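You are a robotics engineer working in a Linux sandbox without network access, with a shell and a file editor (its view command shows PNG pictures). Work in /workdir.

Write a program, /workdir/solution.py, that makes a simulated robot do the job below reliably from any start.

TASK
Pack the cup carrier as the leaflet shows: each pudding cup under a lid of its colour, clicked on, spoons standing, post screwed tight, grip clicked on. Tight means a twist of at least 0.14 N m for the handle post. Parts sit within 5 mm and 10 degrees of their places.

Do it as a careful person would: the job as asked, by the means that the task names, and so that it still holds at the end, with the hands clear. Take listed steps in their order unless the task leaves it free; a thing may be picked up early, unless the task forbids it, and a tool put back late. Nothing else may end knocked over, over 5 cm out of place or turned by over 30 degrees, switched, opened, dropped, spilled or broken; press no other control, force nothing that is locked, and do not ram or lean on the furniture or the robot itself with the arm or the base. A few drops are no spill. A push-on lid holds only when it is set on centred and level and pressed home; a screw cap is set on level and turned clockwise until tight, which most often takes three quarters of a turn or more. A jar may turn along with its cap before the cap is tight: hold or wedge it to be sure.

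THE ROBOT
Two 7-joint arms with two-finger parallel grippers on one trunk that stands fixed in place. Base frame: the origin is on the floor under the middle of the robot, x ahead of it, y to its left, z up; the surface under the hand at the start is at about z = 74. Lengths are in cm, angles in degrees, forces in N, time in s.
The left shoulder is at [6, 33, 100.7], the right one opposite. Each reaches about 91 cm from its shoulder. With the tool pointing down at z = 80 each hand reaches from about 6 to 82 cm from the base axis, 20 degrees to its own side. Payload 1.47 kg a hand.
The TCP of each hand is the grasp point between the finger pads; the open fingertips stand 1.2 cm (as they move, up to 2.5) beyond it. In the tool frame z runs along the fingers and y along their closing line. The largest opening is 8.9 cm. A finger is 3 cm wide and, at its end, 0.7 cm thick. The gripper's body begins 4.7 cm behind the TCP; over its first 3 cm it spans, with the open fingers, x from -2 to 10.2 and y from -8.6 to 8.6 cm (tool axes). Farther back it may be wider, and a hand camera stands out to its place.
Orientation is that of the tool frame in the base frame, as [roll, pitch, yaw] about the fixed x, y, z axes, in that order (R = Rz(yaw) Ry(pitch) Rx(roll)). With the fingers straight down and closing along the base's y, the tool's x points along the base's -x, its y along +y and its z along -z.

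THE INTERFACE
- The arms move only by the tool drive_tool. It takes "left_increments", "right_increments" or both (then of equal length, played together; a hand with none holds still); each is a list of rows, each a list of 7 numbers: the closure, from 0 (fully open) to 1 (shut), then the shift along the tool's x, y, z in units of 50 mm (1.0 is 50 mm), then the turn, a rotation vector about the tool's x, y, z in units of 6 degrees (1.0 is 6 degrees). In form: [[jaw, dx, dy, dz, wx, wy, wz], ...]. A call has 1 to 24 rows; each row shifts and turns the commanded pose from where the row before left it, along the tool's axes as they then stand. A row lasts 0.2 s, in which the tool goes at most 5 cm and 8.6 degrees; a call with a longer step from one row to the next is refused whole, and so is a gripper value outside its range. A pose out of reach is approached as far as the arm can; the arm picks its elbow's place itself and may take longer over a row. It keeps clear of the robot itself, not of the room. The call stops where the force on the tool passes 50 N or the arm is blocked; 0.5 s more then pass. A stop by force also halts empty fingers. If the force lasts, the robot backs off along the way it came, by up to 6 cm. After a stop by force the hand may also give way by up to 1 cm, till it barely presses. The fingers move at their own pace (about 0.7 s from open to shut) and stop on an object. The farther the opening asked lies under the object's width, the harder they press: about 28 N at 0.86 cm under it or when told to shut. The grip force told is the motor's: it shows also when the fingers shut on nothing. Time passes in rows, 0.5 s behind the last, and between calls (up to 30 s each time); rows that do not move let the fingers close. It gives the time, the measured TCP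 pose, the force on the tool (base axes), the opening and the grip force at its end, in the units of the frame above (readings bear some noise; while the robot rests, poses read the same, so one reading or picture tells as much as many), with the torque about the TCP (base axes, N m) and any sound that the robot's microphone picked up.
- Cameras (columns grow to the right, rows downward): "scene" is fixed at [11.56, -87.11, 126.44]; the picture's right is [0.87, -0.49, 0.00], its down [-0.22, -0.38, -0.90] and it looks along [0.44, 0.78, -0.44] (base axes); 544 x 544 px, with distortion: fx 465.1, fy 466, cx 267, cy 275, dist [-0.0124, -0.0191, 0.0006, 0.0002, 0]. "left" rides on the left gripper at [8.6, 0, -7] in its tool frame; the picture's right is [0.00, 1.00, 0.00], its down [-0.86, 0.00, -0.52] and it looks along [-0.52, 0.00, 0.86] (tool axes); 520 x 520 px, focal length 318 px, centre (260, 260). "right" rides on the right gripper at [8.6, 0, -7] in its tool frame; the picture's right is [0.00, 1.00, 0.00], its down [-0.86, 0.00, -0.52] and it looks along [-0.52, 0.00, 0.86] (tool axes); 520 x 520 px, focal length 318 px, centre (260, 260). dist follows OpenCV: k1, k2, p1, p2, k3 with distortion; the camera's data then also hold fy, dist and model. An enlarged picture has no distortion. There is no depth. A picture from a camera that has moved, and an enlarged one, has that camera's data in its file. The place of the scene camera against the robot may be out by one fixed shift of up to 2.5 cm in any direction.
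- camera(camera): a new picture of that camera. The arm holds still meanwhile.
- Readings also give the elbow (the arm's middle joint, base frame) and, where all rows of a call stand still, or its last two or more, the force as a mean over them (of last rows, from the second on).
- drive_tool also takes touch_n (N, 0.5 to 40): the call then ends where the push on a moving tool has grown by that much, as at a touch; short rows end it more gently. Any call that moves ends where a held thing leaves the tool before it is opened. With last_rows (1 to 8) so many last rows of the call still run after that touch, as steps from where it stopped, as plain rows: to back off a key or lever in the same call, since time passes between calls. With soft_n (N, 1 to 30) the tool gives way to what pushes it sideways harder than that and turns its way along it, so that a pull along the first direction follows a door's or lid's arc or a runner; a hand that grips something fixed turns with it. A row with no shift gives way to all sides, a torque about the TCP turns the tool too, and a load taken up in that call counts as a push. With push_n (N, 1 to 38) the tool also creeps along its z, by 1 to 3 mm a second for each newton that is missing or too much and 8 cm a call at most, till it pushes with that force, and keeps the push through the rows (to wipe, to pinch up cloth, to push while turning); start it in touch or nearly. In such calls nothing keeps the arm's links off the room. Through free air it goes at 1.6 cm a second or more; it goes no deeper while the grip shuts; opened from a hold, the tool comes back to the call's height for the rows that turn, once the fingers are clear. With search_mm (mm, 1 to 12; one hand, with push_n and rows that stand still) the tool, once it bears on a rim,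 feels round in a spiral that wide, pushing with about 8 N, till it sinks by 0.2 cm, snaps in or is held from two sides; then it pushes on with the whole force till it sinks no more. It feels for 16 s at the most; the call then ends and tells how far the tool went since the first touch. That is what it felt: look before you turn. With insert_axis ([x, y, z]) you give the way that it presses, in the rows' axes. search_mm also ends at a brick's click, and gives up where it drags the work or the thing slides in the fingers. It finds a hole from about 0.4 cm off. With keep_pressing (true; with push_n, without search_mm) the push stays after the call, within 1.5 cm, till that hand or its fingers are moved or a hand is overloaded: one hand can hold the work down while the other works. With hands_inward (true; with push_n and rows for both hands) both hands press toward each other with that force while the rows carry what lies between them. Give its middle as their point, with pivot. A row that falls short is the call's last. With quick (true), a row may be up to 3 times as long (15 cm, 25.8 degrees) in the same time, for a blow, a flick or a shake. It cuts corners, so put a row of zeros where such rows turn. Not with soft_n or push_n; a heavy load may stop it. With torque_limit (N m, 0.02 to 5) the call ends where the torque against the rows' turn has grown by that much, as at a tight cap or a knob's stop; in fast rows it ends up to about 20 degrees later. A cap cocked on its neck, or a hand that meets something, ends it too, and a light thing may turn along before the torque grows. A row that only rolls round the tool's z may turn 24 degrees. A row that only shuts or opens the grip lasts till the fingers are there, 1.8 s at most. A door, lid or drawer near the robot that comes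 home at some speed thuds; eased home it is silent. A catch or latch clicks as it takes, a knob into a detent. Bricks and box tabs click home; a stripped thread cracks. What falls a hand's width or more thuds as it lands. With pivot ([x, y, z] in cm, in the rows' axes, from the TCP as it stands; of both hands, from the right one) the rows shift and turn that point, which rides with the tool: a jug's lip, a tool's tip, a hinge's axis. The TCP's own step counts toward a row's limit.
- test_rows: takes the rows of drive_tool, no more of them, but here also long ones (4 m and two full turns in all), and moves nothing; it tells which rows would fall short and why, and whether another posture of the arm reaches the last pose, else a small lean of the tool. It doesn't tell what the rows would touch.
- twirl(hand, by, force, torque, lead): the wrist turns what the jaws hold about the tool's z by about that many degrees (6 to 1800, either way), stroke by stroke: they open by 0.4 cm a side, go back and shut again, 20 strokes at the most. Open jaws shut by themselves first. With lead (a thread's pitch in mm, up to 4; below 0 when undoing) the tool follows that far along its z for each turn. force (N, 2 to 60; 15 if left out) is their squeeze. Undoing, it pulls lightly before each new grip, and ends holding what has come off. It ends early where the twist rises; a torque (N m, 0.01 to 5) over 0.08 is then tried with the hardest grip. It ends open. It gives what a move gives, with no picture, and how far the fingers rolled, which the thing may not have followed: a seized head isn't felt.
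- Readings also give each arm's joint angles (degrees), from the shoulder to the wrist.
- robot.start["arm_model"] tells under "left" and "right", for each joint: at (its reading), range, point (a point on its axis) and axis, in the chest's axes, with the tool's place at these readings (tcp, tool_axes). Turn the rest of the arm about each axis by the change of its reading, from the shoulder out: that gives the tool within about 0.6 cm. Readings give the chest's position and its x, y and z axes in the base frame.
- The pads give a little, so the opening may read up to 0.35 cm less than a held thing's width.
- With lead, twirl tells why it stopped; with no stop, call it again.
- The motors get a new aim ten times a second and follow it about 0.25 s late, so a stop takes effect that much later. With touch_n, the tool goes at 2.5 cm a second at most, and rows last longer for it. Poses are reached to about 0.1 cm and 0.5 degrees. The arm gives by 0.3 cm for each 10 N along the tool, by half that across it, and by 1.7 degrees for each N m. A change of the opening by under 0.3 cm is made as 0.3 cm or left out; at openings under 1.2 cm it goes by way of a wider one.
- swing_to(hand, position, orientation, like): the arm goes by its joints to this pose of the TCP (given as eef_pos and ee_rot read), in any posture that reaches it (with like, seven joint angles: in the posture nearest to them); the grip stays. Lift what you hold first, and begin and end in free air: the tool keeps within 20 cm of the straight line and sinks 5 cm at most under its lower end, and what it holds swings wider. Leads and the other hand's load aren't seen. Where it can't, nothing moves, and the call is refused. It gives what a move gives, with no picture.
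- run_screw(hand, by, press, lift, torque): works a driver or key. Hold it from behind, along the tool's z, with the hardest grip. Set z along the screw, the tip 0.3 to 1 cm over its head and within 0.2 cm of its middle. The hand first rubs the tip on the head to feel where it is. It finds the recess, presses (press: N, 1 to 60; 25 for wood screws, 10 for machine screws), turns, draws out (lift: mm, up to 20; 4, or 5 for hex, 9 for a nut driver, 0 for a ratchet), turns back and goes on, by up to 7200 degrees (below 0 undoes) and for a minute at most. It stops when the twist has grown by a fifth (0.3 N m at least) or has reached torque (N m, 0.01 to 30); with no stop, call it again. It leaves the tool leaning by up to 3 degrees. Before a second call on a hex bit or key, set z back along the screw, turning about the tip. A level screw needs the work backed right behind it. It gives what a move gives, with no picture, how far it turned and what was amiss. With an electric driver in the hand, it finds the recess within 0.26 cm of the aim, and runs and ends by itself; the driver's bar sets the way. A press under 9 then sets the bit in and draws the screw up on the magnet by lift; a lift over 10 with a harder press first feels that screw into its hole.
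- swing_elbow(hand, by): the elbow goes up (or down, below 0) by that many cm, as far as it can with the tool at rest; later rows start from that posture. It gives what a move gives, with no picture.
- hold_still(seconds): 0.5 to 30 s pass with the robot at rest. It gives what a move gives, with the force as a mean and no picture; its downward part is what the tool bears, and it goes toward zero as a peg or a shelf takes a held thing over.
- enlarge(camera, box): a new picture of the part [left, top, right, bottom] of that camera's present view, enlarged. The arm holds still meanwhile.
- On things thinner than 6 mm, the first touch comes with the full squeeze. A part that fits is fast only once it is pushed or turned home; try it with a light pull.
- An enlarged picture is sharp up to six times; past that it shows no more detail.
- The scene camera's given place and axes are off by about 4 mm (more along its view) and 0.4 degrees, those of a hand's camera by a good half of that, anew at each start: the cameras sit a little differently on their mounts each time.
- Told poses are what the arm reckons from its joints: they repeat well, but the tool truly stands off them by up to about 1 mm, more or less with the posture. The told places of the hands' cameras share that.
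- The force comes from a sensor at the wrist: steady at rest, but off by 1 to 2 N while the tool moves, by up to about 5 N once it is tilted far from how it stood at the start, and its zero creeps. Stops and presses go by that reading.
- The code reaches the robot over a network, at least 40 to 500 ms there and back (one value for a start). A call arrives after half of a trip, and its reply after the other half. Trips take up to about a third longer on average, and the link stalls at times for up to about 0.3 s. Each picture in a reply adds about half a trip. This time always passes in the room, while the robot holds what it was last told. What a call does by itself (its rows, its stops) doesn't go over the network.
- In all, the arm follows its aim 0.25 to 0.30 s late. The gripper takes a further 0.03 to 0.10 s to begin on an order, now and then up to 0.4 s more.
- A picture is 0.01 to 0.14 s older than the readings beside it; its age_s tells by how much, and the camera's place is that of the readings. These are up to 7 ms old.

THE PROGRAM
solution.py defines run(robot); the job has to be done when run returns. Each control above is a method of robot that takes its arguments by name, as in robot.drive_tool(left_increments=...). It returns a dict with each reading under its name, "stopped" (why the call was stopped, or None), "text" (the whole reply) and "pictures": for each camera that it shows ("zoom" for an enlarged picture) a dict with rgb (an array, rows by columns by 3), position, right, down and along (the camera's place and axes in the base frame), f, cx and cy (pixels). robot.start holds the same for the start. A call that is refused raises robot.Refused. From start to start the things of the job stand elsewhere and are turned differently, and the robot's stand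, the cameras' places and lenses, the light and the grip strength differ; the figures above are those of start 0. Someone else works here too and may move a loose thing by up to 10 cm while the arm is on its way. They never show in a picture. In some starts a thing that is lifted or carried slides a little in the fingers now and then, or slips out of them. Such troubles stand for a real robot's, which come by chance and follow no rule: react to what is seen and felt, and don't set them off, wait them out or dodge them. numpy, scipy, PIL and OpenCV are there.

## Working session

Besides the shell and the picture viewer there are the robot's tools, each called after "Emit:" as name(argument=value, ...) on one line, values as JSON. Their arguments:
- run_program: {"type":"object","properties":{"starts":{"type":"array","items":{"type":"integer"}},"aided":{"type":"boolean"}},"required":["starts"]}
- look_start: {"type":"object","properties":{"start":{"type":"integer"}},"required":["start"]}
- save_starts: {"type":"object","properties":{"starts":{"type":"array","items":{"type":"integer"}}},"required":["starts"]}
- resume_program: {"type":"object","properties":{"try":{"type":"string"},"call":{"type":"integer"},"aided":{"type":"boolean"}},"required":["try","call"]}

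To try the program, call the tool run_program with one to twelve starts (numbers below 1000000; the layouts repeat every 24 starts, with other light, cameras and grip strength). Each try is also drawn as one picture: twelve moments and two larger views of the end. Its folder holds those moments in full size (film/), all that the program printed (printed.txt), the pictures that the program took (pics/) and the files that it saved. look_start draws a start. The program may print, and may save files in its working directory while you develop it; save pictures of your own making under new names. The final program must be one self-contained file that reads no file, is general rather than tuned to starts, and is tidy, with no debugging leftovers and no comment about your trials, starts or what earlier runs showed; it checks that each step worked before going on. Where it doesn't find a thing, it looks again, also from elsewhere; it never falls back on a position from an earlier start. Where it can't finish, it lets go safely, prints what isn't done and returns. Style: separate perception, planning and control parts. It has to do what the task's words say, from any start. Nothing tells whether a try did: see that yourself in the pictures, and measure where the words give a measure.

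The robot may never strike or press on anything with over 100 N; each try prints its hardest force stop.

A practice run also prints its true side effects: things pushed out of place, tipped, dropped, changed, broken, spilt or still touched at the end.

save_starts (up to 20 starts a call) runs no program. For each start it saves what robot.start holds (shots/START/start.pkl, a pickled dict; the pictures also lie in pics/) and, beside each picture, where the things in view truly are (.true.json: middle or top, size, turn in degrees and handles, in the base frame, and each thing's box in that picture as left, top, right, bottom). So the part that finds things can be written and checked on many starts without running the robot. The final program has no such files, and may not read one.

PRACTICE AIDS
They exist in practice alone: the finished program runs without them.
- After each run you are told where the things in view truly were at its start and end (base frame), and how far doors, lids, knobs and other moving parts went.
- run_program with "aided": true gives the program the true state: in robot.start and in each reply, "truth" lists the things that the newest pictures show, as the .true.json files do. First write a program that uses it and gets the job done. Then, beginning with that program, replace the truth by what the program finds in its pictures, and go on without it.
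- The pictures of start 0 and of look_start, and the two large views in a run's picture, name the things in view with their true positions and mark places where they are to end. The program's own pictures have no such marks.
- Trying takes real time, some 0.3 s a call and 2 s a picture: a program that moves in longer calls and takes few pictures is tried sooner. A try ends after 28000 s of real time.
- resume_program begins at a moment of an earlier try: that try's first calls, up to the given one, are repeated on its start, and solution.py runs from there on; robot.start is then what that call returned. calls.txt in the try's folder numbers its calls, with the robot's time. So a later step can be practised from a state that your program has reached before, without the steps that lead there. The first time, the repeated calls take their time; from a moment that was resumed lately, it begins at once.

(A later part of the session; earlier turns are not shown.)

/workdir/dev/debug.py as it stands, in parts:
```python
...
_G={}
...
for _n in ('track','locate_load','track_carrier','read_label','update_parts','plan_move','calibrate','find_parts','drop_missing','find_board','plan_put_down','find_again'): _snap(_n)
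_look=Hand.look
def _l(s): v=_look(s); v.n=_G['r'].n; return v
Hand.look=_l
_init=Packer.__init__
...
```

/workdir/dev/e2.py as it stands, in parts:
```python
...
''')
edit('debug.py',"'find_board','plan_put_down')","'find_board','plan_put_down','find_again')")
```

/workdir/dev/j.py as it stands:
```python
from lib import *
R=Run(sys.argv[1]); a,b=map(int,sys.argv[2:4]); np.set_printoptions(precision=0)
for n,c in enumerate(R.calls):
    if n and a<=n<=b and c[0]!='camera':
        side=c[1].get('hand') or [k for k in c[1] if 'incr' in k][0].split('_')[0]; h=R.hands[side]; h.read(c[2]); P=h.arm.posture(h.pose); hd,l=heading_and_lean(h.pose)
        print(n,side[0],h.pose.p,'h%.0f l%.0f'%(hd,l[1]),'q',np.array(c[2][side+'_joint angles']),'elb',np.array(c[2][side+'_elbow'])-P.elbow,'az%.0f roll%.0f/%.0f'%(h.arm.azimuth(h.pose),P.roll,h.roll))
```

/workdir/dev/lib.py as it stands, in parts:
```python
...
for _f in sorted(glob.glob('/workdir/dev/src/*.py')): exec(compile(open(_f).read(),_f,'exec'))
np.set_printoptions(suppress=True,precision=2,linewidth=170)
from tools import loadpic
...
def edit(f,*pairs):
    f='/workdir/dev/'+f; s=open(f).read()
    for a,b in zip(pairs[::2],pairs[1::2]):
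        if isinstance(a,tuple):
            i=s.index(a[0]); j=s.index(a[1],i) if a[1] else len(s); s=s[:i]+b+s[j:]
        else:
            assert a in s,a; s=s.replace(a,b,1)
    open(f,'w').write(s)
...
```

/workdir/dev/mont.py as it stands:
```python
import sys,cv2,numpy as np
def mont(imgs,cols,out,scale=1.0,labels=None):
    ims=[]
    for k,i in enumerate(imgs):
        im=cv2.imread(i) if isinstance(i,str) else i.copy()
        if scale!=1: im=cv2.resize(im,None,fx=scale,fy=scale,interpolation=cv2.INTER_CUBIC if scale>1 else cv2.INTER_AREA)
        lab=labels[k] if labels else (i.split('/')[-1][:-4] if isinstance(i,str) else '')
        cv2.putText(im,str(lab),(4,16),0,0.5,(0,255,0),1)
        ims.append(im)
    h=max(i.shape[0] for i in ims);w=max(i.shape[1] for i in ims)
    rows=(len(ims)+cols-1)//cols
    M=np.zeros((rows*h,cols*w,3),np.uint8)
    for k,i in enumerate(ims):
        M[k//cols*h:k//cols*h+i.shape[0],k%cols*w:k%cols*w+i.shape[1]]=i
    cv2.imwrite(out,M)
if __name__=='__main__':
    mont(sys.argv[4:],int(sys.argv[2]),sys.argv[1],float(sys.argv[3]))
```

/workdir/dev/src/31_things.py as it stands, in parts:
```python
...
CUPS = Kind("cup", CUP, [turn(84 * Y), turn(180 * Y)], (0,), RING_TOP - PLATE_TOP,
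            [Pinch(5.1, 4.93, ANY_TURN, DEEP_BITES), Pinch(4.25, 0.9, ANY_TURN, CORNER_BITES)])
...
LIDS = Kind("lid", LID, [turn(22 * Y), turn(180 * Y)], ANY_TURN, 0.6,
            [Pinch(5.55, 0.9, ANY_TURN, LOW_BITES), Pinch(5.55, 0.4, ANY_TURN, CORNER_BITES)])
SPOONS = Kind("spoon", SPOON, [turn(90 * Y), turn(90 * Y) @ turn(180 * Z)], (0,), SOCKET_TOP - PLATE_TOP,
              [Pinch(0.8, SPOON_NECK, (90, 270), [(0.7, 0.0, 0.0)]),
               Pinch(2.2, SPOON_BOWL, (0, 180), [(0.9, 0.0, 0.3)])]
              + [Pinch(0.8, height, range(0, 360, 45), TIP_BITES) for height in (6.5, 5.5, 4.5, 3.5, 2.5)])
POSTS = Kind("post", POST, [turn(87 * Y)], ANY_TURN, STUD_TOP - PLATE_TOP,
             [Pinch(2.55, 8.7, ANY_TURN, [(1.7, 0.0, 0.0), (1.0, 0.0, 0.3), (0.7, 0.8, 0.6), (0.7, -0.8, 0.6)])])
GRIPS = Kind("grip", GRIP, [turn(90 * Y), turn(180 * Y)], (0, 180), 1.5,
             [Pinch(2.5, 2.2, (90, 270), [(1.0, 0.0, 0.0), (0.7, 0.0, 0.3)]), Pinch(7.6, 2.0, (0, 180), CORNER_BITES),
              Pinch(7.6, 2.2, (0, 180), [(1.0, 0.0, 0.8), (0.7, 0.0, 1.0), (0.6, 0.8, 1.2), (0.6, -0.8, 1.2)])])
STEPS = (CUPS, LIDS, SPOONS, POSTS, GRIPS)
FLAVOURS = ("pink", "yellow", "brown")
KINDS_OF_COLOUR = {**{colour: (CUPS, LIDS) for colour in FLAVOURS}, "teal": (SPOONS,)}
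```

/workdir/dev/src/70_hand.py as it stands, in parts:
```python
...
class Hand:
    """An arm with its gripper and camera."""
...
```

```bash
cd /workdir/dev; cat src/50_scene.py
```

```text
# ======================================================================================
# Perception: the scene
# ======================================================================================


class Part:
    """One of the things to be packed."""

    def __init__(self, kind, colour, pose, standing):
        self.kind, self.colour, self.pose = kind, colour, pose
        self.standing = standing  # upright on something level
        self.score = 0.0  # how well the last pictures bore this pose out
        self.seat, self.stops = None, 0
        self.is_hemmed_in = False  # other parts are being taken out of its way
        self.label_votes, self.label_read = np.zeros(180), False

    def __str__(self):
        return f"{self.colour} {self.kind.name}" if self.colour in FLAVOURS else self.kind.name

    @property
    def shape(self):
        return self.kind.shape

    @property
    def middle(self):
        return self.pose(self.shape.middle)

    @property
    def model(self):
        sunk = self.standing and (self.kind is SPOONS or self.kind.name == "cup" and self.seat)
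        return Model(self.shape, self.colour, self.kind.entry + 0.4 if sunk else -1.0)

    def spread(self, shift):
        """How far its pose may be off, along and about its own axes, if it may have shifted that much."""
        if self.standing:
            return shift, shift, 0.0, 0.0, 0.0, 10 * shift * (self.kind is GRIPS)
        return shift, shift, shift, 12 * shift, 12 * shift, 12 * shift * (self.kind in (SPOONS, GRIPS))


class Seat:
    """The place of one part in the carrier's frame, perhaps on top of another seat."""

    def __init__(self, kind, at, colour=None, base=None, rise=0.0):
        self.kind, self.at, self.colour, self.base = kind, at, colour, base
        self.pose = upright((*at, PLATE_TOP + rise))
        self.part, self.tries = None, 0

    def __str__(self):
        return f"{self.colour + ' ' if self.colour else ''}{self.kind.name} at {self.at}"

    @property
    def is_filled(self):
        return bool(self.part or self.base and self.base.part and self.base.part.kind is LIDDED_CUPS)

    def takes(self, part):
        return not self.is_filled and part.kind.name == self.kind.name and self.colour in (None, part.colour)


def seats_for(pattern):
    """All seats, given the colour for each ring."""
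    cups = [Seat(CUPS, at, colour) for at, colour in zip(RINGS, pattern)]
    lids = [Seat(LIDS, at, cup.colour, cup, LID_ON_CUP) for at, cup in zip(RINGS, cups)]
    post = Seat(POSTS, (0, 0))
    return cups + lids + [Seat(SPOONS, at) for at in SOCKETS] + [post, Seat(GRIPS, (0, 0), None, post, GRIP_ON_POST)]


class Scene:
    """All that is known of the table."""

    def __init__(self, carrier):
        self.carrier = self.board = carrier
        self.board_low, self.board_high = np.append(-PLATE_HALF, -BOARD_THICKNESS), np.append(PLATE_HALF, 0.0)
        self.leaflet = None
        self.holders, self.rack = [], []
        self.parts, self.seats = [], []

    @property
    def board_level(self):
        return self.board.p[2]

    @property
    def table_level(self):
        return self.board.p[2] - BOARD_THICKNESS

    def move_carrier(self, pose):
        change, self.carrier = pose @ self.carrier.inverse(), pose
        for part in self.parts:
            if part.seat:
                part.pose = change @ part.pose

    def seat_pose(self, seat):
        pose = self.carrier @ seat.pose
        if seat.base and seat.base.part:
            return pose.moved(flat(seat.base.part.pose.p - pose.p))
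        return pose

    def add(self, part):
        """Takes in a part that has been found; one that seems to hover or sink a little is set on its floor."""
        points = part.pose(part.shape.corners)
        lowest = points[points[:, 2].argmin()]
        sunk = (self.floor(lowest) or self.table_level) - lowest[2]
        if not part.standing and abs(sunk) < 0.35:
            part.pose = part.pose.moved(sunk * Z)
        self.parts.append(part)

    def fill(self, seat, part):
        seat.part, part.seat = part, seat

    def unseat(self, part):
        if part.seat:
            part.seat.part = part.seat = None

    def forget(self, part):
        self.unseat(part)
        self.parts.remove(part)

    def join(self, lid):
        """Makes one part of a lid that is clicked on and its cup."""
        lid.seat.base.part.kind = LIDDED_CUPS
        self.forget(lid)

    def undone(self):
        return [seat for seat in self.seats if not seat.is_filled]

    def loose(self, kind=None):
        return [part for part in self.parts if (kind is None or part.kind is kind) and not part.seat]

    def strays(self):
        """The parts that have fallen on the carrier or against it, or are hemmed in."""
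        def is_astray(part):
            pose = self.carrier.inverse() @ part.pose
            near = np.abs(pose(part.shape.middle)[:2]) < PLATE_HALF + (0.0 if part.standing else 4.0)
            return part.is_hemmed_in or near.all() and not any(
                seat.kind.name == part.kind.name and pose.tilt < 10 and np.linalg.norm(pose.p - seat.pose.p) < 0.8
                for seat in self.seats)

        return list(filter(is_astray, self.loose()))

    def lacks(self, kind, colour=None):
        """Whether there are fewer such parts than seats for them."""
        kinds = [part.kind for part in self.parts if colour in (None, part.colour)]
        found = sum(other is kind or other is LIDDED_CUPS and kind.name in ("cup", "lid") for other in kinds)
        return found < sum(seat.kind is kind and colour in (None, seat.colour) for seat in self.seats)

    def is_complete(self):
        return not any(self.lacks(seat.kind, seat.colour) for seat in self.seats)

    def things(self, *but):
        """Every known thing but these parts, as (shape, pose)."""
        things = [(CARRIER, self.carrier)] + [(HOLDER, pose) for pose in self.holders]
        things += [(LEAFLET, self.leaflet)] if self.leaflet else []
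        return things + [(part.shape, part.pose) for part in self.parts if part not in but]

    def is_blocked(self, pose, part):
        """Whether a loose part is in the way of a part in this pose."""
        trial = Part(part.kind, part.colour, pose, True)
        return any(contact(trial, other) > 0 for other in self.parts if other is not part and not other.seat)

    def has_room_for(self, part):
        """Whether a part that seems to be seen could really be there."""
        points = part.pose(part.shape.corners)
        behind, across, _ = self.leaflet.inverse()(points).T
        if ((behind > 0.3) & (np.abs(across) < LEAFLET.corners[:, 1].max() - 0.5)).any():
            return False
        if part.standing and abs((self.floor(part.pose.p) or 0.0) - part.pose.p[2]) > 0.1:
            return False
        return points[:, 2].min() > self.table_level - 0.7 and all(
            contact(part, other) < 0.15 or lies_on(part, other) or lies_on(other, part) for other in self.parts)

    def inside_board(self, point):
        """How far inside the board's outline a point lies."""
        local = self.board.inverse()(point)
        return min((local - self.board_low)[:2].min(), (self.board_high - local)[:2].min())

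    def is_on_table(self, point):
        """Whether a part could lie there: on the board, just before it, or beside or behind it."""
        return self.inside_board(point) > -22 and self.board.inverse()(point)[0] > self.board_low[0] - 4

    def floor(self, point):
        """The height at which a part would stand there, or None where it would tip off the board."""
        if (np.abs(self.carrier.inverse()(point)[:2]) < PLATE_HALF).all():
            return self.board_level + PLATE_TOP
        inside = self.inside_board(point)
        return self.board_level if inside > -0.3 else self.table_level if inside < -1.9 else None


def find_carrier(scene, views):
    """The carrier's pose from views straight down, wherever it is in them; or None."""
    spots = np.array([view.on_level(view.centre, scene.board_level) for view in views])
    taken = [seat.at for seat in scene.seats if seat.part]
    model = carrier_model(taken)
    evidence, found = Evidence(model, views), []
    for guess in scan(model, views, [turn(yaw * Z) for yaw in range(-28, 29, 4)],
                      spots.min(0) - 16, spots.max(0) + 16, scene.board_level, 0.6, 2):
        pose = evidence.fit(guess, (1, 1, 0.05 if scene.seats else 1.5, 0, 0, 3), (5, 4, 3, 2))
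        share, count = evidence.match(pose, 2.0)
        if share > (0.35 if taken else 0.5) and count > 0.45 * len(model.points):
            found.append((share, pose))
    return max(found, key=lambda pair: pair[0])[1] if found else None


def track_carrier(scene, views, held=None):
    """The carrier's pose as these views show it, or None if they show that it is not about where it was."""
    evidence = Evidence(CARRIER_MODEL, views, scene.things(held)[1:])
    pose = evidence.fit(scene.carrier, (0.3, 0.3, 0.05, 0, 0, 1.0), (8, 5, 3, 2, 2))
    share, count = evidence.match(pose, 1.5)
    if count < 20:
        return scene.carrier
    return pose if share > 0.45 else None


def find_board(scene, views):
    """Sets the board's extent: on each side, the first long straight edge outside the carrier."""
    for axis, side in itertools.product((0, 1), (1, -1)):
        offsets = np.arange(PLATE_HALF[axis] + 1.5, (26.0, 56.0)[axis], 0.08)
        grid = np.zeros((len(offsets), 120, 3))
        grid[..., axis] = side * offsets[:, None]
        grid[..., 1 - axis] = np.linspace(-1, 1, 120) * (30.0, 12.0)[axis]
        slopes, counts = np.zeros((2, len(offsets), 120))
        for view in views:
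            pixels = view.project(scene.board(grid))
            light = np.log(view.sample(view.channel("white"), pixels))
            slopes += np.abs(gaussian_filter1d(light, 1.5, axis=0, order=1)) * view.shows(pixels)
            counts += view.shows(pixels)
        strength = np.percentile(slopes / np.maximum(counts, 1), 35, axis=1)
        strength /= np.median(strength[strength > 0])
        least = max(2.8, (0.05, 0.5)[axis] * strength.max())
        peaks = (strength >= maximum_filter(strength, 13)) & (strength >= min(least, strength.max()))
        (scene.board_high if side > 0 else scene.board_low)[axis] = side * offsets[peaks.argmax()]


def find_leaflet(scene, views):
    """The leaflet's pose, or None."""
    half = LEAFLET.corners[:, 1].max() * Y
    model = DrawnModel(LEAFLET, [straight_line(0.97 * half, -0.97 * half, -Z, 50),
                                 straight_line(half + Z, half + 12 * Z, Y, 30),
                                 straight_line(Z - half, 12 * Z - half, -Y, 30)])
    turns = [turn(yaw * Z) @ turn(LEAFLET_LEAN * Y) for yaw in range(-20, 21, 2)]
    evidence, centre = Evidence(model, views), scene.carrier.p
    poses = [evidence.fit(guess, (1.5, 1.5, 0.3, 0, 1.0, 3), (8, 5, 3, 2), pivot=guess.p)
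             for guess in scan(model, views, turns, centre + (13, -22, 0), centre + (29, 22, 0),
                               scene.table_level + LEAFLET_FOOT, 0.8, 3)]
    best = max(poses, key=lambda pose: evidence.match(pose, 1.5)[0])
    return best if evidence.match(best, 1.5)[0] > 0.55 else None


def read_pattern(scene, views):
    """The colour for each ring as the leaflet's view from above shows it, or None."""
    pattern, patch = [], lathe((0.3, 0), (0.55, 0), sides=12)[:, ::-1]
    for disc in LEAFLET_DISCS:
        votes = dict.fromkeys(FLAVOURS, 0)
        for view in views:
            pixels = view.project(scene.leaflet(disc + patch))
            if view.shows(pixels).all():
                red, green, blue = np.median(view.sample(view.rgb, pixels[None])[0], axis=0)
                hue = bearing((red - green, (red + green) / 2 - blue))
                if red > 1.2 * blue:
                    votes["pink" if hue < 33 else "brown" if hue < 57 else "yellow"] += 1
        pattern.append(max(votes, key=votes.get) if any(votes.values()) else None)
    return pattern if all(pattern) else None


def refine(part, evidence, shift, reaches):
    """Fits a part's pose to the views; gives how well they bear it out, from 0 to 1."""
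    axes = upright(part.pose.p, part.pose.yaw).R if part.standing else part.pose.R
    part.pose = evidence.fit(part.pose, part.spread(shift), reaches, axes, part.pose.p if part.standing else None)
    part.score = evidence.score(part.pose)
    return part.score


def track(scene, part, views, held=None):
    """Fits the place of a part, at its known height, to close views; tells whether it is there."""
    base = part.seat.base.part if part.seat and part.seat.base else None
    evidence = Evidence(part.model, views, scene.things(part, base, held))
    if part.kind is SPOONS and part.standing:
        evidence.others = ()
        return evidence.colour_share(part.pose) > 0.2
    spread = (0.3, 0.3, 0.0, 0.0, 0.0, 3.0 * (part.kind is GRIPS or not part.standing))
    part.pose = evidence.fit(part.pose, spread, (14, 10, 7, 5, 3, 2))
    part.score = evidence.score(part.pose, coloured=0.15)
    return part.score > 0.4


def locate_load(load, view):
    """The pose of a held part in the tool frame, as a picture of that hand shows it; None if it shows it nowhere."""
    evidence, tool = Evidence(Model(load.part.shape, load.part.colour), [view]), view.tool
    guess, pads = tool @ load.pose, tool((0, 0, fingertip(load.grasp.width) - 1))
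    firm = evidence.fit(guess, (0.2, 0.2, 0.02, 0.3, 0.3, 0.5), (10, 7, 5, 3, 2, 2), tool.R, pads)
    slid = [evidence.fit(guess.moved(-drop * Z), (0.25, 0.2, 0.5, 0.3, 5.0, 0.5), (18, 14, 10, 7, 5, 3, 2, 2),
                         tool.R, pads) for drop in (0.0, 0.7, 1.4)]
    scores = np.array([evidence.match(pose, 1.5)[0] for pose in [firm] + slid])
    if scores.max() < 0.35:
        return None
    scores[0] += 0.3 if load.part.kind is SPOONS else 0.12
    return tool.inverse() @ ([firm] + slid)[scores.argmax()]


def best_cover(shape, turns, places, views, masks):
    """Of all these turns and places of a shape's bulk, the pose that lies most on the masks, and by how much."""
    points, bulk = shape.surface[::max(1, len(shape.surface) // 60)], shape.surface.mean(0)
    cloud = (places[:, None, None] + (points - bulk) @ turns.transpose(0, 2, 1)).reshape(-1, len(points), 3)
    cover = seen = 0.0
    for view, mask in zip(views, masks):
        pixels = view.project(cloud)
        cover, seen = cover + view.sample(mask, pixels).mean(1), seen + view.shows(pixels).mean(1)
    score = cover / (seen + 0.2)
    place, R = divmod(score.argmax(), len(turns))
    return Pose(places[place] - turns[R] @ bulk, turns[R]), score.max()


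def explain_blob(scene, colour, view, pixel, views):
    """The part that best accounts for a patch of colour, and how well; a standing one is tried first."""
    spot = view.on_level(pixel, scene.board_level + 3)
    views = [other for other in views if np.abs(other.project(spot) - other.centre).max() < 0.6 * other.size[0]]
    masks = [cv2.GaussianBlur(other.masks[colour].astype(np.float32), (0, 0), 1.5) for other in views]
    sight = Evidence(None, views, scene.things())
    best, kinds = (0.0, None), KINDS_OF_COLOUR[colour]
    if any(seat.tries for seat in scene.seats if seat.base) and scene.lacks(CUPS, colour) and scene.lacks(LIDS, colour):
        kinds += (LIDDED_CUPS,)
    for standing, kind in itertools.product((True, False), kinds):
        if not standing and best[0] > 0.96 and scene.inside_board(best[1].pose.p) > 1.5:
            break
        heights = scene.table_level + kind.shape.surface[:, 2].min() + np.arange(0.5, 11.0, 0.6)
        for rest in [np.eye(3)] + ([] if standing else kind.rests):
            yaws = [scene.board.yaw] if abs(rest[2, 2]) > 0.99 else range(0, 360, 12)
            guess, cover = best_cover(kind.shape, np.array([turn(yaw * Z) @ rest for yaw in yaws]),
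                                      np.array([view.on_level(pixel, height) for height in heights]), views, masks)
            floor = scene.floor(guess.p)
            if cover < 0.25 or standing and floor is None:
                continue
            if standing:
                bulk = kind.shape.surface[:, 2].mean() + (1.8 if kind is SPOONS else 0.0)
                guess = Pose(view.on_level(pixel, floor + bulk) - bulk * Z, guess.R)
            part = Part(kind, colour, guess, standing)
            sight.model = part.model
            share = refine(part, sight, 1.0, (10, 8, 6, 4, 3, 2))
            share += 0.07 if standing else -0.1 * (part.pose.tilt > 120)
            if share > best[0] and scene.has_room_for(part):
                best = (share, part)
    return best


def find_parts(scene, views, near=None):
    """Adds the coloured parts that these views show, anywhere or near a point, and that the scene doesn't hold."""
    known = [np.zeros(view.free.shape, bool) for view in views]

    def account_for(shape, pose):
        for image, view in zip(known, views):
            image |= cv2.dilate(view.silhouette(shape, pose).astype(np.uint8), np.ones((5, 5))) > 0

    for thing in scene.things()[1:]:
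        account_for(*thing)
    for colour in KINDS_OF_COLOUR:
        tried = [~view.masks[colour] for view in views]
        while True:
            blobs = []
            for i, view in enumerate(views):
                _, labels, stats, centres = cv2.connectedComponentsWithStats((~tried[i] & ~known[i]).astype(np.uint8))
                for label in np.flatnonzero(stats[1:, cv2.CC_STAT_AREA] > 60) + 1:
                    spot = view.on_level(centres[label], scene.board_level + 2)
                    area = stats[label, cv2.CC_STAT_AREA] * ((view.pose.p[2] - spot[2]) / view.f) ** 2
                    sought = scene.is_on_table(spot) if near is None else np.linalg.norm(spot - near) < 7
                    if (1.2 if colour == "teal" else 7.0) < area < 80 and sought:
                        off_centre = np.linalg.norm(centres[label] - view.centre) / view.f
                        blobs.append((off_centre - min(area, 15) / 15, i, labels == label, centres[label]))
            if not blobs:
                break
            _, i, blob, pixel = min(blobs, key=lambda item: item[0])
            tried[i] |= blob
            share, part = explain_blob(scene, colour, views[i], pixel, views)
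            if share > 0.6:
                scene.add(part)
                account_for(part.shape, part.pose)
                if part.kind.name == "cup":
                    read_label(scene, part, views)


def find_lids_on_cups(scene, views):
    """Adds the missing lids that lie on cups of their colour, where they make no patch of their own."""
    for cup in [part for part in scene.parts if part.kind is CUPS and part.seat]:
        if scene.lacks(LIDS, cup.colour):
            lid = Part(LIDS, cup.colour, cup.pose.moved((LID_ON_CUP + 0.3) * Z), False)
            bare = Evidence(cup.model, views, scene.things(cup)).score(cup.pose)
            score = refine(lid, Evidence(lid.model, views, scene.things(cup)), 0.4, (6, 4, 3, 2))
            if score > max(0.6, bare) and lies_on(lid, cup) and scene.has_room_for(lid):
                scene.add(lid)


def lies_on(lid, cup):
    return lid.kind is LIDS and cup.kind is CUPS and cup.pose.inverse()(lid.middle)[2] > CUP.height


def contact(a, b):
    """The share of one part's surface that lies against another part."""
    if np.linalg.norm(a.middle - b.middle) > a.shape.radius + b.shape.radius:
        return 0.0
    return np.mean(cKDTree(a.pose(a.shape.surface)).query(b.pose(b.shape.surface))[0] < 0.45)


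def sharp_spots(scene, views, count):
    """Where on the table the views show most sharp edges that nothing known accounts for."""
    low, cell = scene.board.p[:2] + scene.board_low[:2] + (0.5, -16), 0.5
    size = np.ceil(((scene.board_high - scene.board_low)[:2] + (16, 32)) / cell).astype(int)
    grid = np.dstack([*(low[:, None, None] + cell * np.indices(size)), np.full(size, scene.board_level + 1)])
    edges, seen = np.zeros((2, *size))
    corners = box_corners(scene.board_low[None], scene.board_high[None])[0]
    near_side = corners[:4].repeat(2, 0) * (1, 1.5, 1) - np.tile([[0, 0, 0], [5, 0, 0]], (4, 1))
    for view in views:
        known = sum(view.silhouette(*thing) for thing in scene.things()).astype(np.uint8)
        for side in (near_side, corners[[4, 5, 6, 7]], corners[[0, 1, 4, 5]], corners[[2, 3, 6, 7]]):
            view.paint(known, scene.board(side), 1)
        light = np.log(view.channel("white") + 10)
        slopes = [np.hypot(*np.gradient(cv2.GaussianBlur(light, (0, 0), blur))) for blur in (1.0, 3.0)]
        sharp = np.clip(slopes[0] - 1.3 * slopes[1] - 0.005, 0, 0.04) * view.free
        sharp[cv2.dilate(known, np.ones((9, 9))) > 0] = 0
        pixels = view.project(grid)
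        edges += view.sample(cv2.GaussianBlur(sharp, (0, 0), 2.0), pixels) * view.shows(pixels)
        seen += view.shows(pixels)
    heat = gaussian_filter(edges / (seen + 1), 2.0 / cell)
    peaks = np.argwhere(heat >= maximum_filter(heat, 13))
    return [grid[tuple(peak)] for peak in sorted(peaks, key=lambda peak: -heat[tuple(peak)])[:count]]


def colourless_at(scene, kind, views, rest, low, high, floor):
    """Candidates for the post or the grip resting in this way on this floor, between two corners."""
    model, standing = Model(kind.shape, None), rest[2, 2] > 0.99
    evidence = Evidence(model, views, scene.things())
    yaws = range(0, 360 if abs(rest[2, 2]) < 0.99 else 1 if kind is POSTS else 180, 12)
    height = floor - kind.shape.lowest(Pose(R=rest))
    for guess in scan(model, views, [turn(yaw * Z) @ rest for yaw in yaws], low, high, height,
                      0.3 if len(yaws) == 1 else 0.4, 6 if len(yaws) == 1 else 2, 90):
        part = Part(kind, None, guess, standing)
        refine(part, evidence, 0.4, (4, 3, 2, 2))
        part.score = evidence.score(part.pose, 1.0, 100) + 0.05 * standing
        if scene.has_room_for(part):
            yield part


def find_colourless(scene, kind, views, near=None):
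    """The post or the grip, standing or else lying, found by its edges; or None."""
    found = []
    if kind is POSTS and near is None:
        found += colourless_at(scene, kind, views, np.eye(3), *scene.board([scene.board_low, scene.board_high]),
                               scene.board_level)
    for spot in sharp_spots(scene, views, 6) if near is None else [near]:
        if any(part.score > (0.5 if kind is POSTS else 0.75) for part in found):
            break
        close = sorted(views, key=lambda view: np.linalg.norm(view.pose.inverse()(spot) * (2, 2, 1)))[:5]
        floors = {scene.floor(spot + shift) for shift in (2 * X, -2 * X, 2 * Y, -2 * Y)} - {None}
        reach = 1 + kind.shape.radius * 0.8
        for rest, floor in itertools.product([np.eye(3)] + kind.rests, floors):
            found += colourless_at(scene, kind, close, rest, spot - reach, spot + reach, floor)
    best = max(found, key=lambda part: part.score, default=None)
    return best if best and best.score > 0.5 else None


def is_doubtful(scene, part):
    """Whether a part that was found from afar needs a closer look."""
    if part.kind in (POSTS, SPOONS) and part.standing:
        return False
    return not part.standing or part.score < 0.75 or scene.inside_board(part.pose.p) < 1.0


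def add_colourless(scene, kind, views, near=None):
    part = find_colourless(scene, kind, views, near)
    if part:
        scene.add(part)


def find_again(scene, part, views):
    """Puts in the place of a doubtful part whatever these views show there."""
    scene.forget(part)
    if part.colour:
        find_parts(scene, views, part.middle)
        find_lids_on_cups(scene, views)
    else:
        add_colourless(scene, part.kind, views, part.middle)


def drop_missing(scene, views):
    """Takes from the scene the parts that these views show to be gone."""
    covered = [seat.base.part for seat in scene.seats if seat.base and seat.part]
    for part in [part for part in scene.parts if part not in covered]:
        evidence = Evidence(part.model, views, scene.things(part, *covered))
        if evidence.match(part.pose)[1] < 40:
            continue
        if part.seat and part.colour:
            there = evidence.colour_share(part.pose) > 0.2
        else:
            trial = Part(part.kind, part.colour, part.pose, part.standing)
            there = refine(trial, evidence, 0.3, (5, 3, 2)) > (0.2 if part.kind is SPOONS else 0.4)
            there &= np.linalg.norm(trial.middle - part.middle) < 0.6
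        if not there:
            scene.forget(part)


def update_parts(scene, views):
    drop_missing(scene, views)
    find_parts(scene, views)
    find_lids_on_cups(scene, views)
    for kind in (POSTS, GRIPS):
        if scene.lacks(kind):
            add_colourless(scene, kind, views)


def read_label(scene, cup, views):
    """Gathers where round a cup's wall its white label is; turns the cup's frame so that it is the front."""
    count, others = len(cup.label_votes), scene.things(cup)
    wall = cup.pose(lathe((2.24, 2.55), (2.28, 2.95), (2.32, 3.35), sides=count)).reshape(3, count, 3)
    outward = lathe((1.0, -0.1), sides=count) @ cup.pose.R.T
    for view in views:
        sight = view.pose.p - wall
        distance = np.linalg.norm(sight, axis=2)
        facing = (sight * outward).sum(2) / distance
        pixels = view.project(wall)
        shown = view.shows(pixels) & (facing > 0.12) & (view.sample(view.depth(others), pixels) > distance)
        if shown.any():
            light = view.sample(view.rgb, pixels).mean(2)
            pale = np.clip((0.3 - view.sample(view.channel(cup.colour), pixels) / light) / 0.15, -1, 1)
            if cup.colour == "brown":  # what its glossy wall mirrors is pale too, but darker than the label
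                pale = np.minimum(pale, np.clip((light - np.clip(95 - 80 * facing, 45, 78)) / 20, -0.5, 1))
            cup.label_votes += (pale * shown * (facing - 0.1) * (20 / distance) ** 3).mean(0)
    half = round(LABEL_HALF_WIDTH * count / 360)
    scores = sum(np.roll(cup.label_votes, k) for k in range(-half, half + 1))
    shift = int(gaussian_filter1d(scores, 2.0, mode="wrap").argmax()) - count // 2
    cup.pose = cup.pose @ upright((0, 0, 0), shift * 360 / count)
    cup.label_votes = np.roll(cup.label_votes, -shift)
    for view in views:
        eye = cup.pose.inverse()(view.pose.p) - 3 * Z
        edge_on = abs(abs(bearing(-eye)) - LABEL_HALF_WIDTH) < 32
        cup.label_read |= bool(edge_on and angle_between(eye, Z) > 23 and np.linalg.norm(eye) < 30)
```

Emit:
run_program(starts=[13,14], aided=true)

```text
start 13: the program ran to its end; ended at 1354 s after 751 calls; force stops 0; side effects: none; picture: runs/018_start13/film.png
truly, at the start (base frame, cm): yellow pudding cup middle [80.7, 21.2, 76.2], turned -93.0 degrees; teal sundae spoon middle [70.0, 19.0, 81.1], turned -90.0 degrees; pink pudding cup middle [55.0, 25.9, 76.2], turned 1.0 degrees; teal sundae spoon middle [70.0, 14.7, 81.1], turned -90.0 degrees; brown pudding cup middle [46.4, 11.9, 78.1], turned -129.0 degrees; teal sundae spoon middle [70.0, 10.4, 81.1], turned -90.0 degrees; brown pudding cup middle [55.4, 9.6, 78.1], turned 107.0 degrees; teal sundae spoon middle [70.0, 6.1, 81.1], turned -90.0 degrees; yellow pudding cup middle [44.9, -11.5, 78.1], turned 28.0 degrees; teal sundae spoon middle [70.0, 1.8, 81.1], turned -90.0 degrees; pink pudding cup middle [65.4, 21.6, 78.1], turned 169.0 degrees; teal sundae spoon middle [70.0, -2.5, 81.1], turned -90.0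 degrees; yellow cup lid middle [46.3, -21.2, 76.4], turned -108.0 degrees; pink cup lid middle [77.1, -45.9, 76.2], turned 179.0 degrees; brown cup lid middle [60.6, -54.6, 76.4], turned 105.0 degrees; brown cup lid middle [45.1, -51.9, 76.4], turned -96.0 degrees
truly, at the end (base frame, cm): yellow pudding cup middle [66.8, -21.6, 78.9], turned -102.0 degrees; teal sundae spoon middle [63.9, -8.8, 81.9], turned -98.0 degrees; pink pudding cup middle [57.8, -20.4, 78.9], turned -97.0 degrees; teal sundae spoon middle [55.6, -16.0, 81.9], turned -97.0 degrees; brown pudding cup middle [67.8, -13.7, 78.9], turned -95.0 degrees; teal sundae spoon middle [70.1, -17.9, 81.9], turned -98.0 degrees; brown pudding cup middle [56.8, -28.4, 78.9], turned -95.0 degrees; teal sundae spoon middle [54.6, -24.0, 81.9], turned -97.0 degrees; yellow pudding cup middle [58.9, -12.4, 78.9], turned -95.0 degrees; teal sundae spoon middle [60.8, -33.0, 81.9], turned -97.0 degrees; pink pudding cup middle [65.8, -29.5, 78.9], turned -98.0 degrees; teal sundae spoon middle [69.0, -25.9, 81.9], turned -97.0 degrees; yellow cup lid middle [58.9, -12.4, 81.6], turned -114.0 degrees; pink cup lid middle [57.8, -20.4, 81.6], turned 126.0 degrees; brown cup lid middle [67.8, -13.7, 81.6], turned 112.0 degrees; brown cup lid middle [56.8, -28.4, 81.6], turned -43.0 degrees
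The carrier is packed.

start 14: the program ran to its end; ended at 983 s after 644 calls; force stops 0; side effects: none; picture: runs/018_start14/film.png
truly, at the start (base frame, cm): yellow pudding cup middle [40.2, -13.8, 78.1], turned 63.0 degrees; teal sundae spoon middle [65.0, 24.0, 81.1], turned -90.0 degrees; pink pudding cup middle [38.7, 14.4, 78.1], turned 70.0 degrees; teal sundae spoon middle [65.0, 19.7, 81.1], turned -90.0 degrees; brown pudding cup middle [42.1, 26.2, 78.1], turned 176.0 degrees; teal sundae spoon middle [65.0, 15.4, 81.1], turned -90.0 degrees; brown pudding cup middle [50.8, 13.1, 78.1], turned -98.0 degrees; teal sundae spoon middle [65.0, 11.1, 81.1], turned -90.0 degrees; yellow pudding cup middle [56.4, 25.5, 78.1], turned 140.0 degrees; teal sundae spoon middle [65.0, 6.8, 81.1], turned -90.0 degrees; pink pudding cup middle [70.5, 20.1, 78.1], turned -121.0 degrees; teal sundae spoon middle [65.0, 2.5, 81.1], turned -90.0 degrees; yellow cup lid middle [53.5, -31.5, 76.4], turned -90.0 degrees; pink cup lid middle [64.2, -41.1, 76.4], turned -130.0 degrees; brown cup lid middle [53.5, -48.9, 76.4], turned -90.0 degrees; brown cup lid middle [41.0, -47.0, 76.4], turned -122.0 degrees
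truly, at the end (base frame, cm): yellow pudding cup middle [51.5, -5.1, 78.9], turned -86.0 degrees; teal sundae spoon middle [56.0, -0.9, 81.9], turned -90.0 degrees; pink pudding cup middle [51.4, -13.1, 78.9], turned -86.0 degrees; teal sundae spoon middle [48.7, -9.1, 81.9], turned -90.0 degrees; brown pudding cup middle [51.4, -21.1, 78.9], turned -88.0 degrees; teal sundae spoon middle [63.3, -9.0, 81.9], turned -90.0 degrees; brown pudding cup middle [60.4, -5.1, 78.9], turned -90.0 degrees; teal sundae spoon middle [48.7, -17.1, 81.9], turned -90.0 degrees; yellow pudding cup middle [60.5, -13.0, 78.9], turned -87.0 degrees; teal sundae spoon middle [56.0, -25.2, 81.9], turned -89.0 degrees; pink pudding cup middle [60.4, -21.1, 78.9], turned -90.0 degrees; teal sundae spoon middle [63.2, -17.0, 81.9], turned -90.0 degrees; yellow cup lid middle [51.5, -5.1, 81.6], turned 1.0 degrees; pink cup lid middle [60.4, -21.1, 81.6], turned -131.0 degrees; brown cup lid middle [60.4, -5.1, 81.6], turned -46.0 degrees; brown cup lid middle [51.4, -21.1, 81.6], turned -122.0 degrees
The carrier is packed.
```

```bash
cd /workdir; grep -E "PRINT|CRASH|END|untwist|cannot|SURVEY|press_home|finish False" runs/018_start1[34]/log.txt | cut -c1-220 | sed 's/runs.018_//'
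```

```text
start13/log.txt:  46   untwist left -> 4
start13/log.txt:  54   untwist left -> 2
start13/log.txt: 110 SURVEY [6, 6, 6, 1, 1] seated 0 15s pink cup[55.  25.8 76.2] t84 y116 s0.98 LYING; pink lid[ 77.1 -46.1  76.2] t33 y0 s1.00 LYING; yellow cup[80.8 21.1 76.3] t82 y-28 s0.97 LYING; grip[ 80.6
start13/log.txt: 112   untwist right -> 1
start13/log.txt: 228   finish False off [-0.09  0.   -0.03]
start13/log.txt: 248   finish False off [ 0.14 -0.03 -0.  ]
start13/log.txt: 295   untwist left -> 1
start13/log.txt: 386   untwist right -> 1
start13/log.txt: 617   untwist left -> 0
start13/log.txt: 743   press_home True
start13/log.txt: 749 PRINT The carrier is packed.
start13/log.txt: 751 END clock 1354.0 real 1637 cpu 58
start14/log.txt:   6   untwist right -> 0
start14/log.txt:  43   untwist right -> 0
start14/log.txt:  59   untwist left -> 2
start14/log.txt:  76   untwist left -> 0
start14/log.txt: 109 SURVEY [6, 6, 6, 1, 1] seated 0 12s grip[ 61.  -50.   77.1] t0 y36 s0.83
start14/log.txt: 642 PRINT The carrier is packed.
start14/log.txt: 644 END clock 983.4 real 1280 cpu 44
```

View /workdir/runs/018_start13/film.png

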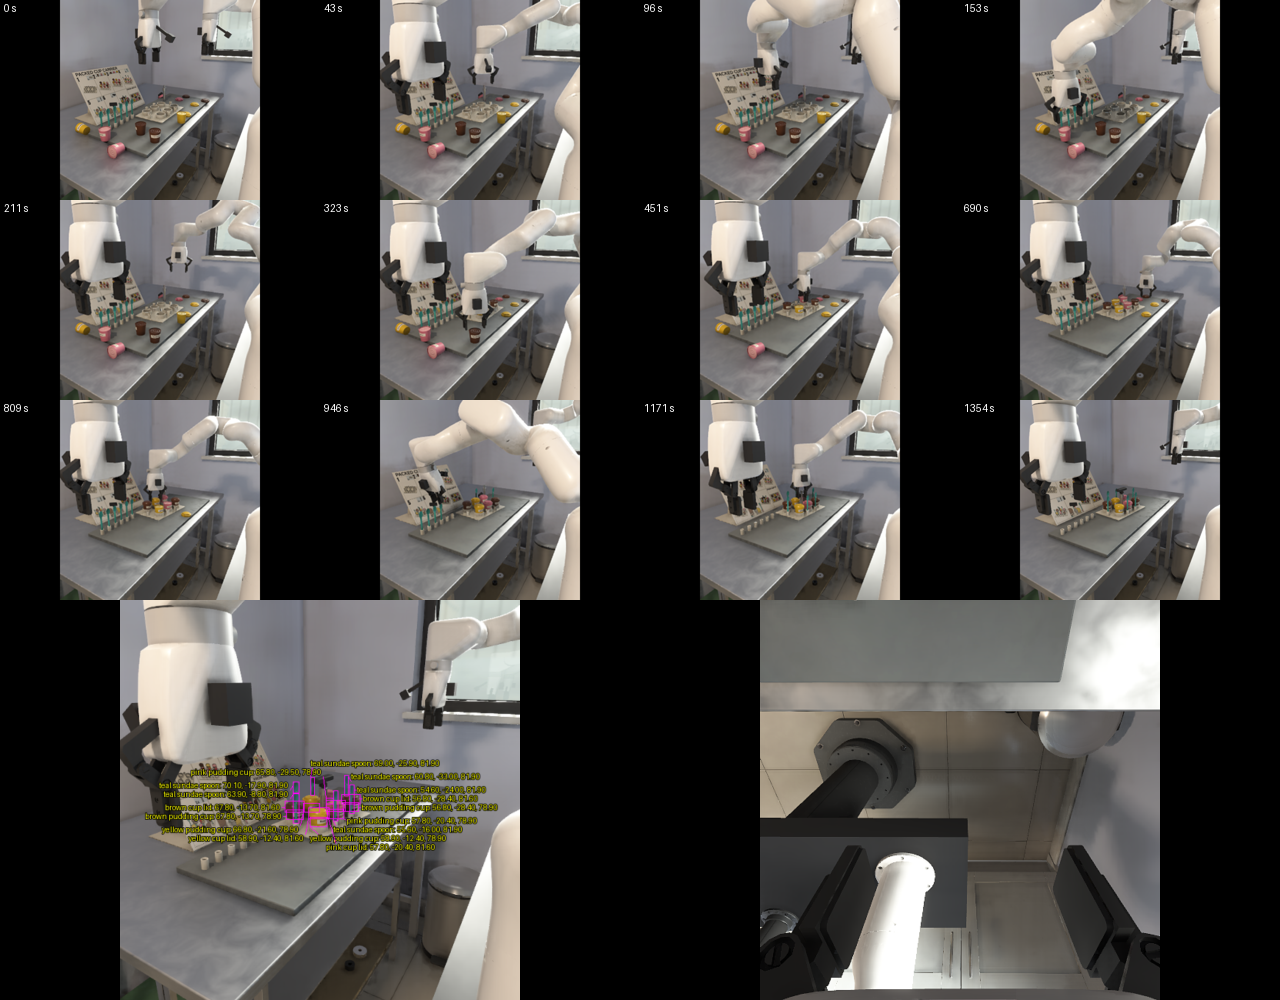

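```bash
cd /workdir; awk '/PLAN/{p=$0} /carrier/{y=$(NF-2); if(y!=l){print substr(p,1,130); print $0; l=y}}' runs/018_start13/log.txt | tail -24; sed -n '/^ 6[89][0-9] PLAN/,$p' runs/018_start13/log.txt | cut -c1-170 | tail -50
```

```text
 613 PLAN spoon[70.1 14.6 81.1] t0 y0 s1.00 left w0.8/3.2 c0.0 h-90 l-6 -> spoon at (-7.29, 4.0) h-97 l-6 0s clock 1014
 627 snap failed track_carrier AttributeError("'View' object has no attribute 'n'")
 613 PLAN spoon[70.1 14.6 81.1] t0 y0 s1.00 left w0.8/3.2 c0.0 h-90 l-6 -> spoon at (-7.29, 4.0) h-97 l-6 0s clock 1014
 627   carrier [ 62.39 -20.94  75.57] y-7.5 s0.74 n156
 639 PLAN spoon[70.1 18.9 81.1] t0 y0 s1.00 left w0.8/3.2 c0.0 h90 l6 -> spoon at (0.0, 12.2) h83 l6 0s clock 1056
 650 snap failed track_carrier AttributeError("'View' object has no attribute 'n'")
 639 PLAN spoon[70.1 18.9 81.1] t0 y0 s1.00 left w0.8/3.2 c0.0 h90 l6 -> spoon at (0.0, 12.2) h83 l6 0s clock 1056
 650   carrier [ 62.54 -20.87  75.57] y-7.5 s0.81 n111
 662 PLAN post[ 70.1 -38.1  81.4] t0 y0 s0.75 right w2.5/4.2 c0.0 h-30 l0 -> post at (0, 0) h-37 l0 0s clock 1092
 674 snap failed track_carrier AttributeError("'View' object has no attribute 'n'")
 662 PLAN post[ 70.1 -38.1  81.4] t0 y0 s0.75 right w2.5/4.2 c0.0 h-30 l0 -> post at (0, 0) h-37 l0 0s clock 1092
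 674   carrier [ 62.31 -20.97  75.56] y-7.5 s0.67 n149
 704 PLAN grip[52.1  3.1 77. ] t90 y76 s0.52 LYING left w7.6/8.9 c1.3 h74 l36 -> grip at (0, 0) h-7 l-54 0s clock 1271
 717 snap failed track_carrier AttributeError("'View' object has no attribute 'n'")
 704 PLAN grip[52.1  3.1 77. ] t90 y76 s0.52 LYING left w7.6/8.9 c1.3 h74 l36 -> grip at (0, 0) h-7 l-54 0s clock 1271
 717   carrier [ 62.4  -21.03  75.56] y-7.5 s0.57 n110
 704 PLAN grip[52.1  3.1 77. ] t90 y76 s0.52 LYING left w7.6/8.9 c1.3 h74 l36 -> grip at (0, 0) h-7 l-54 0s clock 1271
 725 snap failed track_carrier AttributeError("'View' object has no attribute 'n'")
 704 PLAN grip[52.1  3.1 77. ] t90 y76 s0.52 LYING left w7.6/8.9 c1.3 h74 l36 -> grip at (0, 0) h-7 l-54 0s clock 1271
 725   carrier [ 62.42 -21.14  75.56] y-7.5 s0.50 n36
 704 PLAN grip[52.1  3.1 77. ] t90 y76 s0.52 LYING left w7.6/8.9 c1.3 h74 l36 -> grip at (0, 0) h-7 l-54 0s clock 1271
 749   carrier [ 62.32 -21.11  75.54] y-7.6 s0.52 n267
 704 PLAN grip[52.1  3.1 77. ] t90 y76 s0.52 LYING left w7.6/8.9 c1.3 h74 l36 -> grip at (0, 0) h-7 l-54 0s clock 1271
 749 PRINT The carrier is packed.
 685 PLAN grip[ 80.6 -52.   75.3] t87 y16 s0.64 LYING right w7.6/8.9 c1.6 h14 l-15 -> stop [52.  2. 77.] t90 h74 l-12 1s clock 1243
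 688   track grip[ 80.6 -52.   75.3] t87 y17 s0.51 LYING moved [-0.02 -0.01 -0.  ]  
 690   feel short -0.04 lateral [0.02 0.05] F [0.2 1.2 0.3]
 696 snap failed locate_load AttributeError("'View' object has no attribute 'n'")
 696   load shift [-0.05 -0.01 -0.  ] rot [ 0. -0. -0.] s0.62 n125 
 701   feel short 0.78 lateral [-0.03  0.03] F [0.3 1.  0.2]
 704   track grip[52.1  3.1 77. ] t90 y76 s0.52 LYING moved [ 0.03 -0.01 -0.  ]  
 704 PLAN grip[52.1  3.1 77. ] t90 y76 s0.52 LYING left w7.6/8.9 c1.3 h74 l36 -> grip at (0, 0) h-7 l-54 0s clock 1271
 709   track grip[52.2  3.4 77. ] t90 y72 s0.52 LYING moved [-0.02  0.31 -0.  ]  
 711   feel short -0.12 lateral [-0.08 -0.05] F [-0.1  0.4  1. ]
 717 snap failed locate_load AttributeError("'View' object has no attribute 'n'")
 717   load shift [-0.29  0.1   0.59] rot [-0.2 -1.1  0.6] s0.92 n97 
 717 snap failed track_carrier AttributeError("'View' object has no attribute 'n'")
 717   carrier [ 62.4  -21.03  75.56] y-7.5 s0.57 n110
 717 snap failed track AttributeError("'View' object has no attribute 'n'")
 717   track post[ 62.4 -21.   82.2] t0 y-7 s0.65 moved [-0.    0.06 -0.  ]  
 721   feel short 1.63 lateral [0.01 0.05] F [ 0.2  0.3 -0.2]
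 725 snap failed locate_load AttributeError("'View' object has no attribute 'n'")
 725   load shift [ 0.02  0.04 -0.  ] rot [-0.2  0.   0.4] s0.88 n98 
 725 snap failed track_carrier AttributeError("'View' object has no attribute 'n'")
 725   carrier [ 62.42 -21.14  75.56] y-7.5 s0.50 n36
 725 snap failed track AttributeError("'View' object has no attribute 'n'")
 725   track post[ 62.4 -21.1  82.2] t0 y-7 s0.85 moved [0.02 0.08 0.  ]  
 729   feel short 0.69 lateral [0.02 0.06] F [0.5 0.5 0.8]
 735   track grip[ 62.5 -21.1  88. ] t0 y-10 s0.67 moved [ 0.05 -0.1  -0.  ]  
 740   feel short 0.91 lateral [ 0.01 -0.03] F [-0.3  0.2  0.3]
 741     ! heard: snap
 743   press_home True
 743   finish True off [ 0.06 -0.    0.01]
 749   carrier [ 62.32 -21.11  75.54] y-7.6 s0.52 n267
 749 PRINT The carrier is packed.
 751 END clock 1354.0 real 1637 cpu 58
```

```bash
cd /workdir; grep -v "snap failed" runs/018_start13/log.txt | grep -E "calibrated|carrier" | awk '{print $1,$(NF-2)}' | tr '\n' ';' | cut -c1-600; echo; cd dev; python3 - <<'P'
from lib import *
edit('debug.py','''_look=Hand.look
def _l(s): v=_look(s); v.n=_G['r'].n; return v
Hand.look=_l''','''_look=Hand.look_at_load
def _l(s): v=_look(s); v.n=_G['r'].n; return v
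Hand.look_at_load=_l''','np.set_printoptions','STEPS=(CUPS,LIDS,SPOONS,POSTS,GRIPS)\nnp.set_printoptions')
edit('src/31_things.py','STEPS = (CUPS, LIDS, SPOONS, POSTS, GRIPS)\n','')
edit('lib.py','np.set_printoptions','STEPS=(CUPS,LIDS,SPOONS,POSTS,GRIPS)\nnp.set_printoptions')
P
python3 j.py 018_start13 718 743 | cut -c1-200
```

```text
72 -0.2;72 array([-0.22,;139 y0.1;163 y-0.0;184 184;190 y-7.6;213 y-7.5;238 y-7.6;258 y-7.5;308 y-7.5;372 y-7.6;397 y-7.6;407 y-7.6;428 y-7.4;436 y-7.4;457 y-7.4;476 y-7.4;497 y-7.5;517 y-7.4;536 y-7.5;556 y-7.5;579 y-7.6;603 y-7.4;627 y-7.5;650 y-7.5;674 y-7.5;717 y-7.5;725 y-7.5;749 y-7.6;749 carrier;
Traceback (most recent call last):
  File "/workdir/dev/j.py", line 5, in <module>
    side=c[1].get('hand') or [k for k in c[1] if 'incr' in k][0].split('_')[0]; h=R.hands[side]; h.read(c[2]); P=h.arm.posture(h.pose); hd,l=heading_and_lean(h.pose)
                                                                                                 ~~~~~~^^^^^^
  File "/workdir/dev/src/70_hand.py", line 36, in read
    angles = reply[self.side + "_ee_rot"]
             ~~~~~^^^^^^^^^^^^^^^^^^^^^^^
KeyError: 'left_ee_rot'
```

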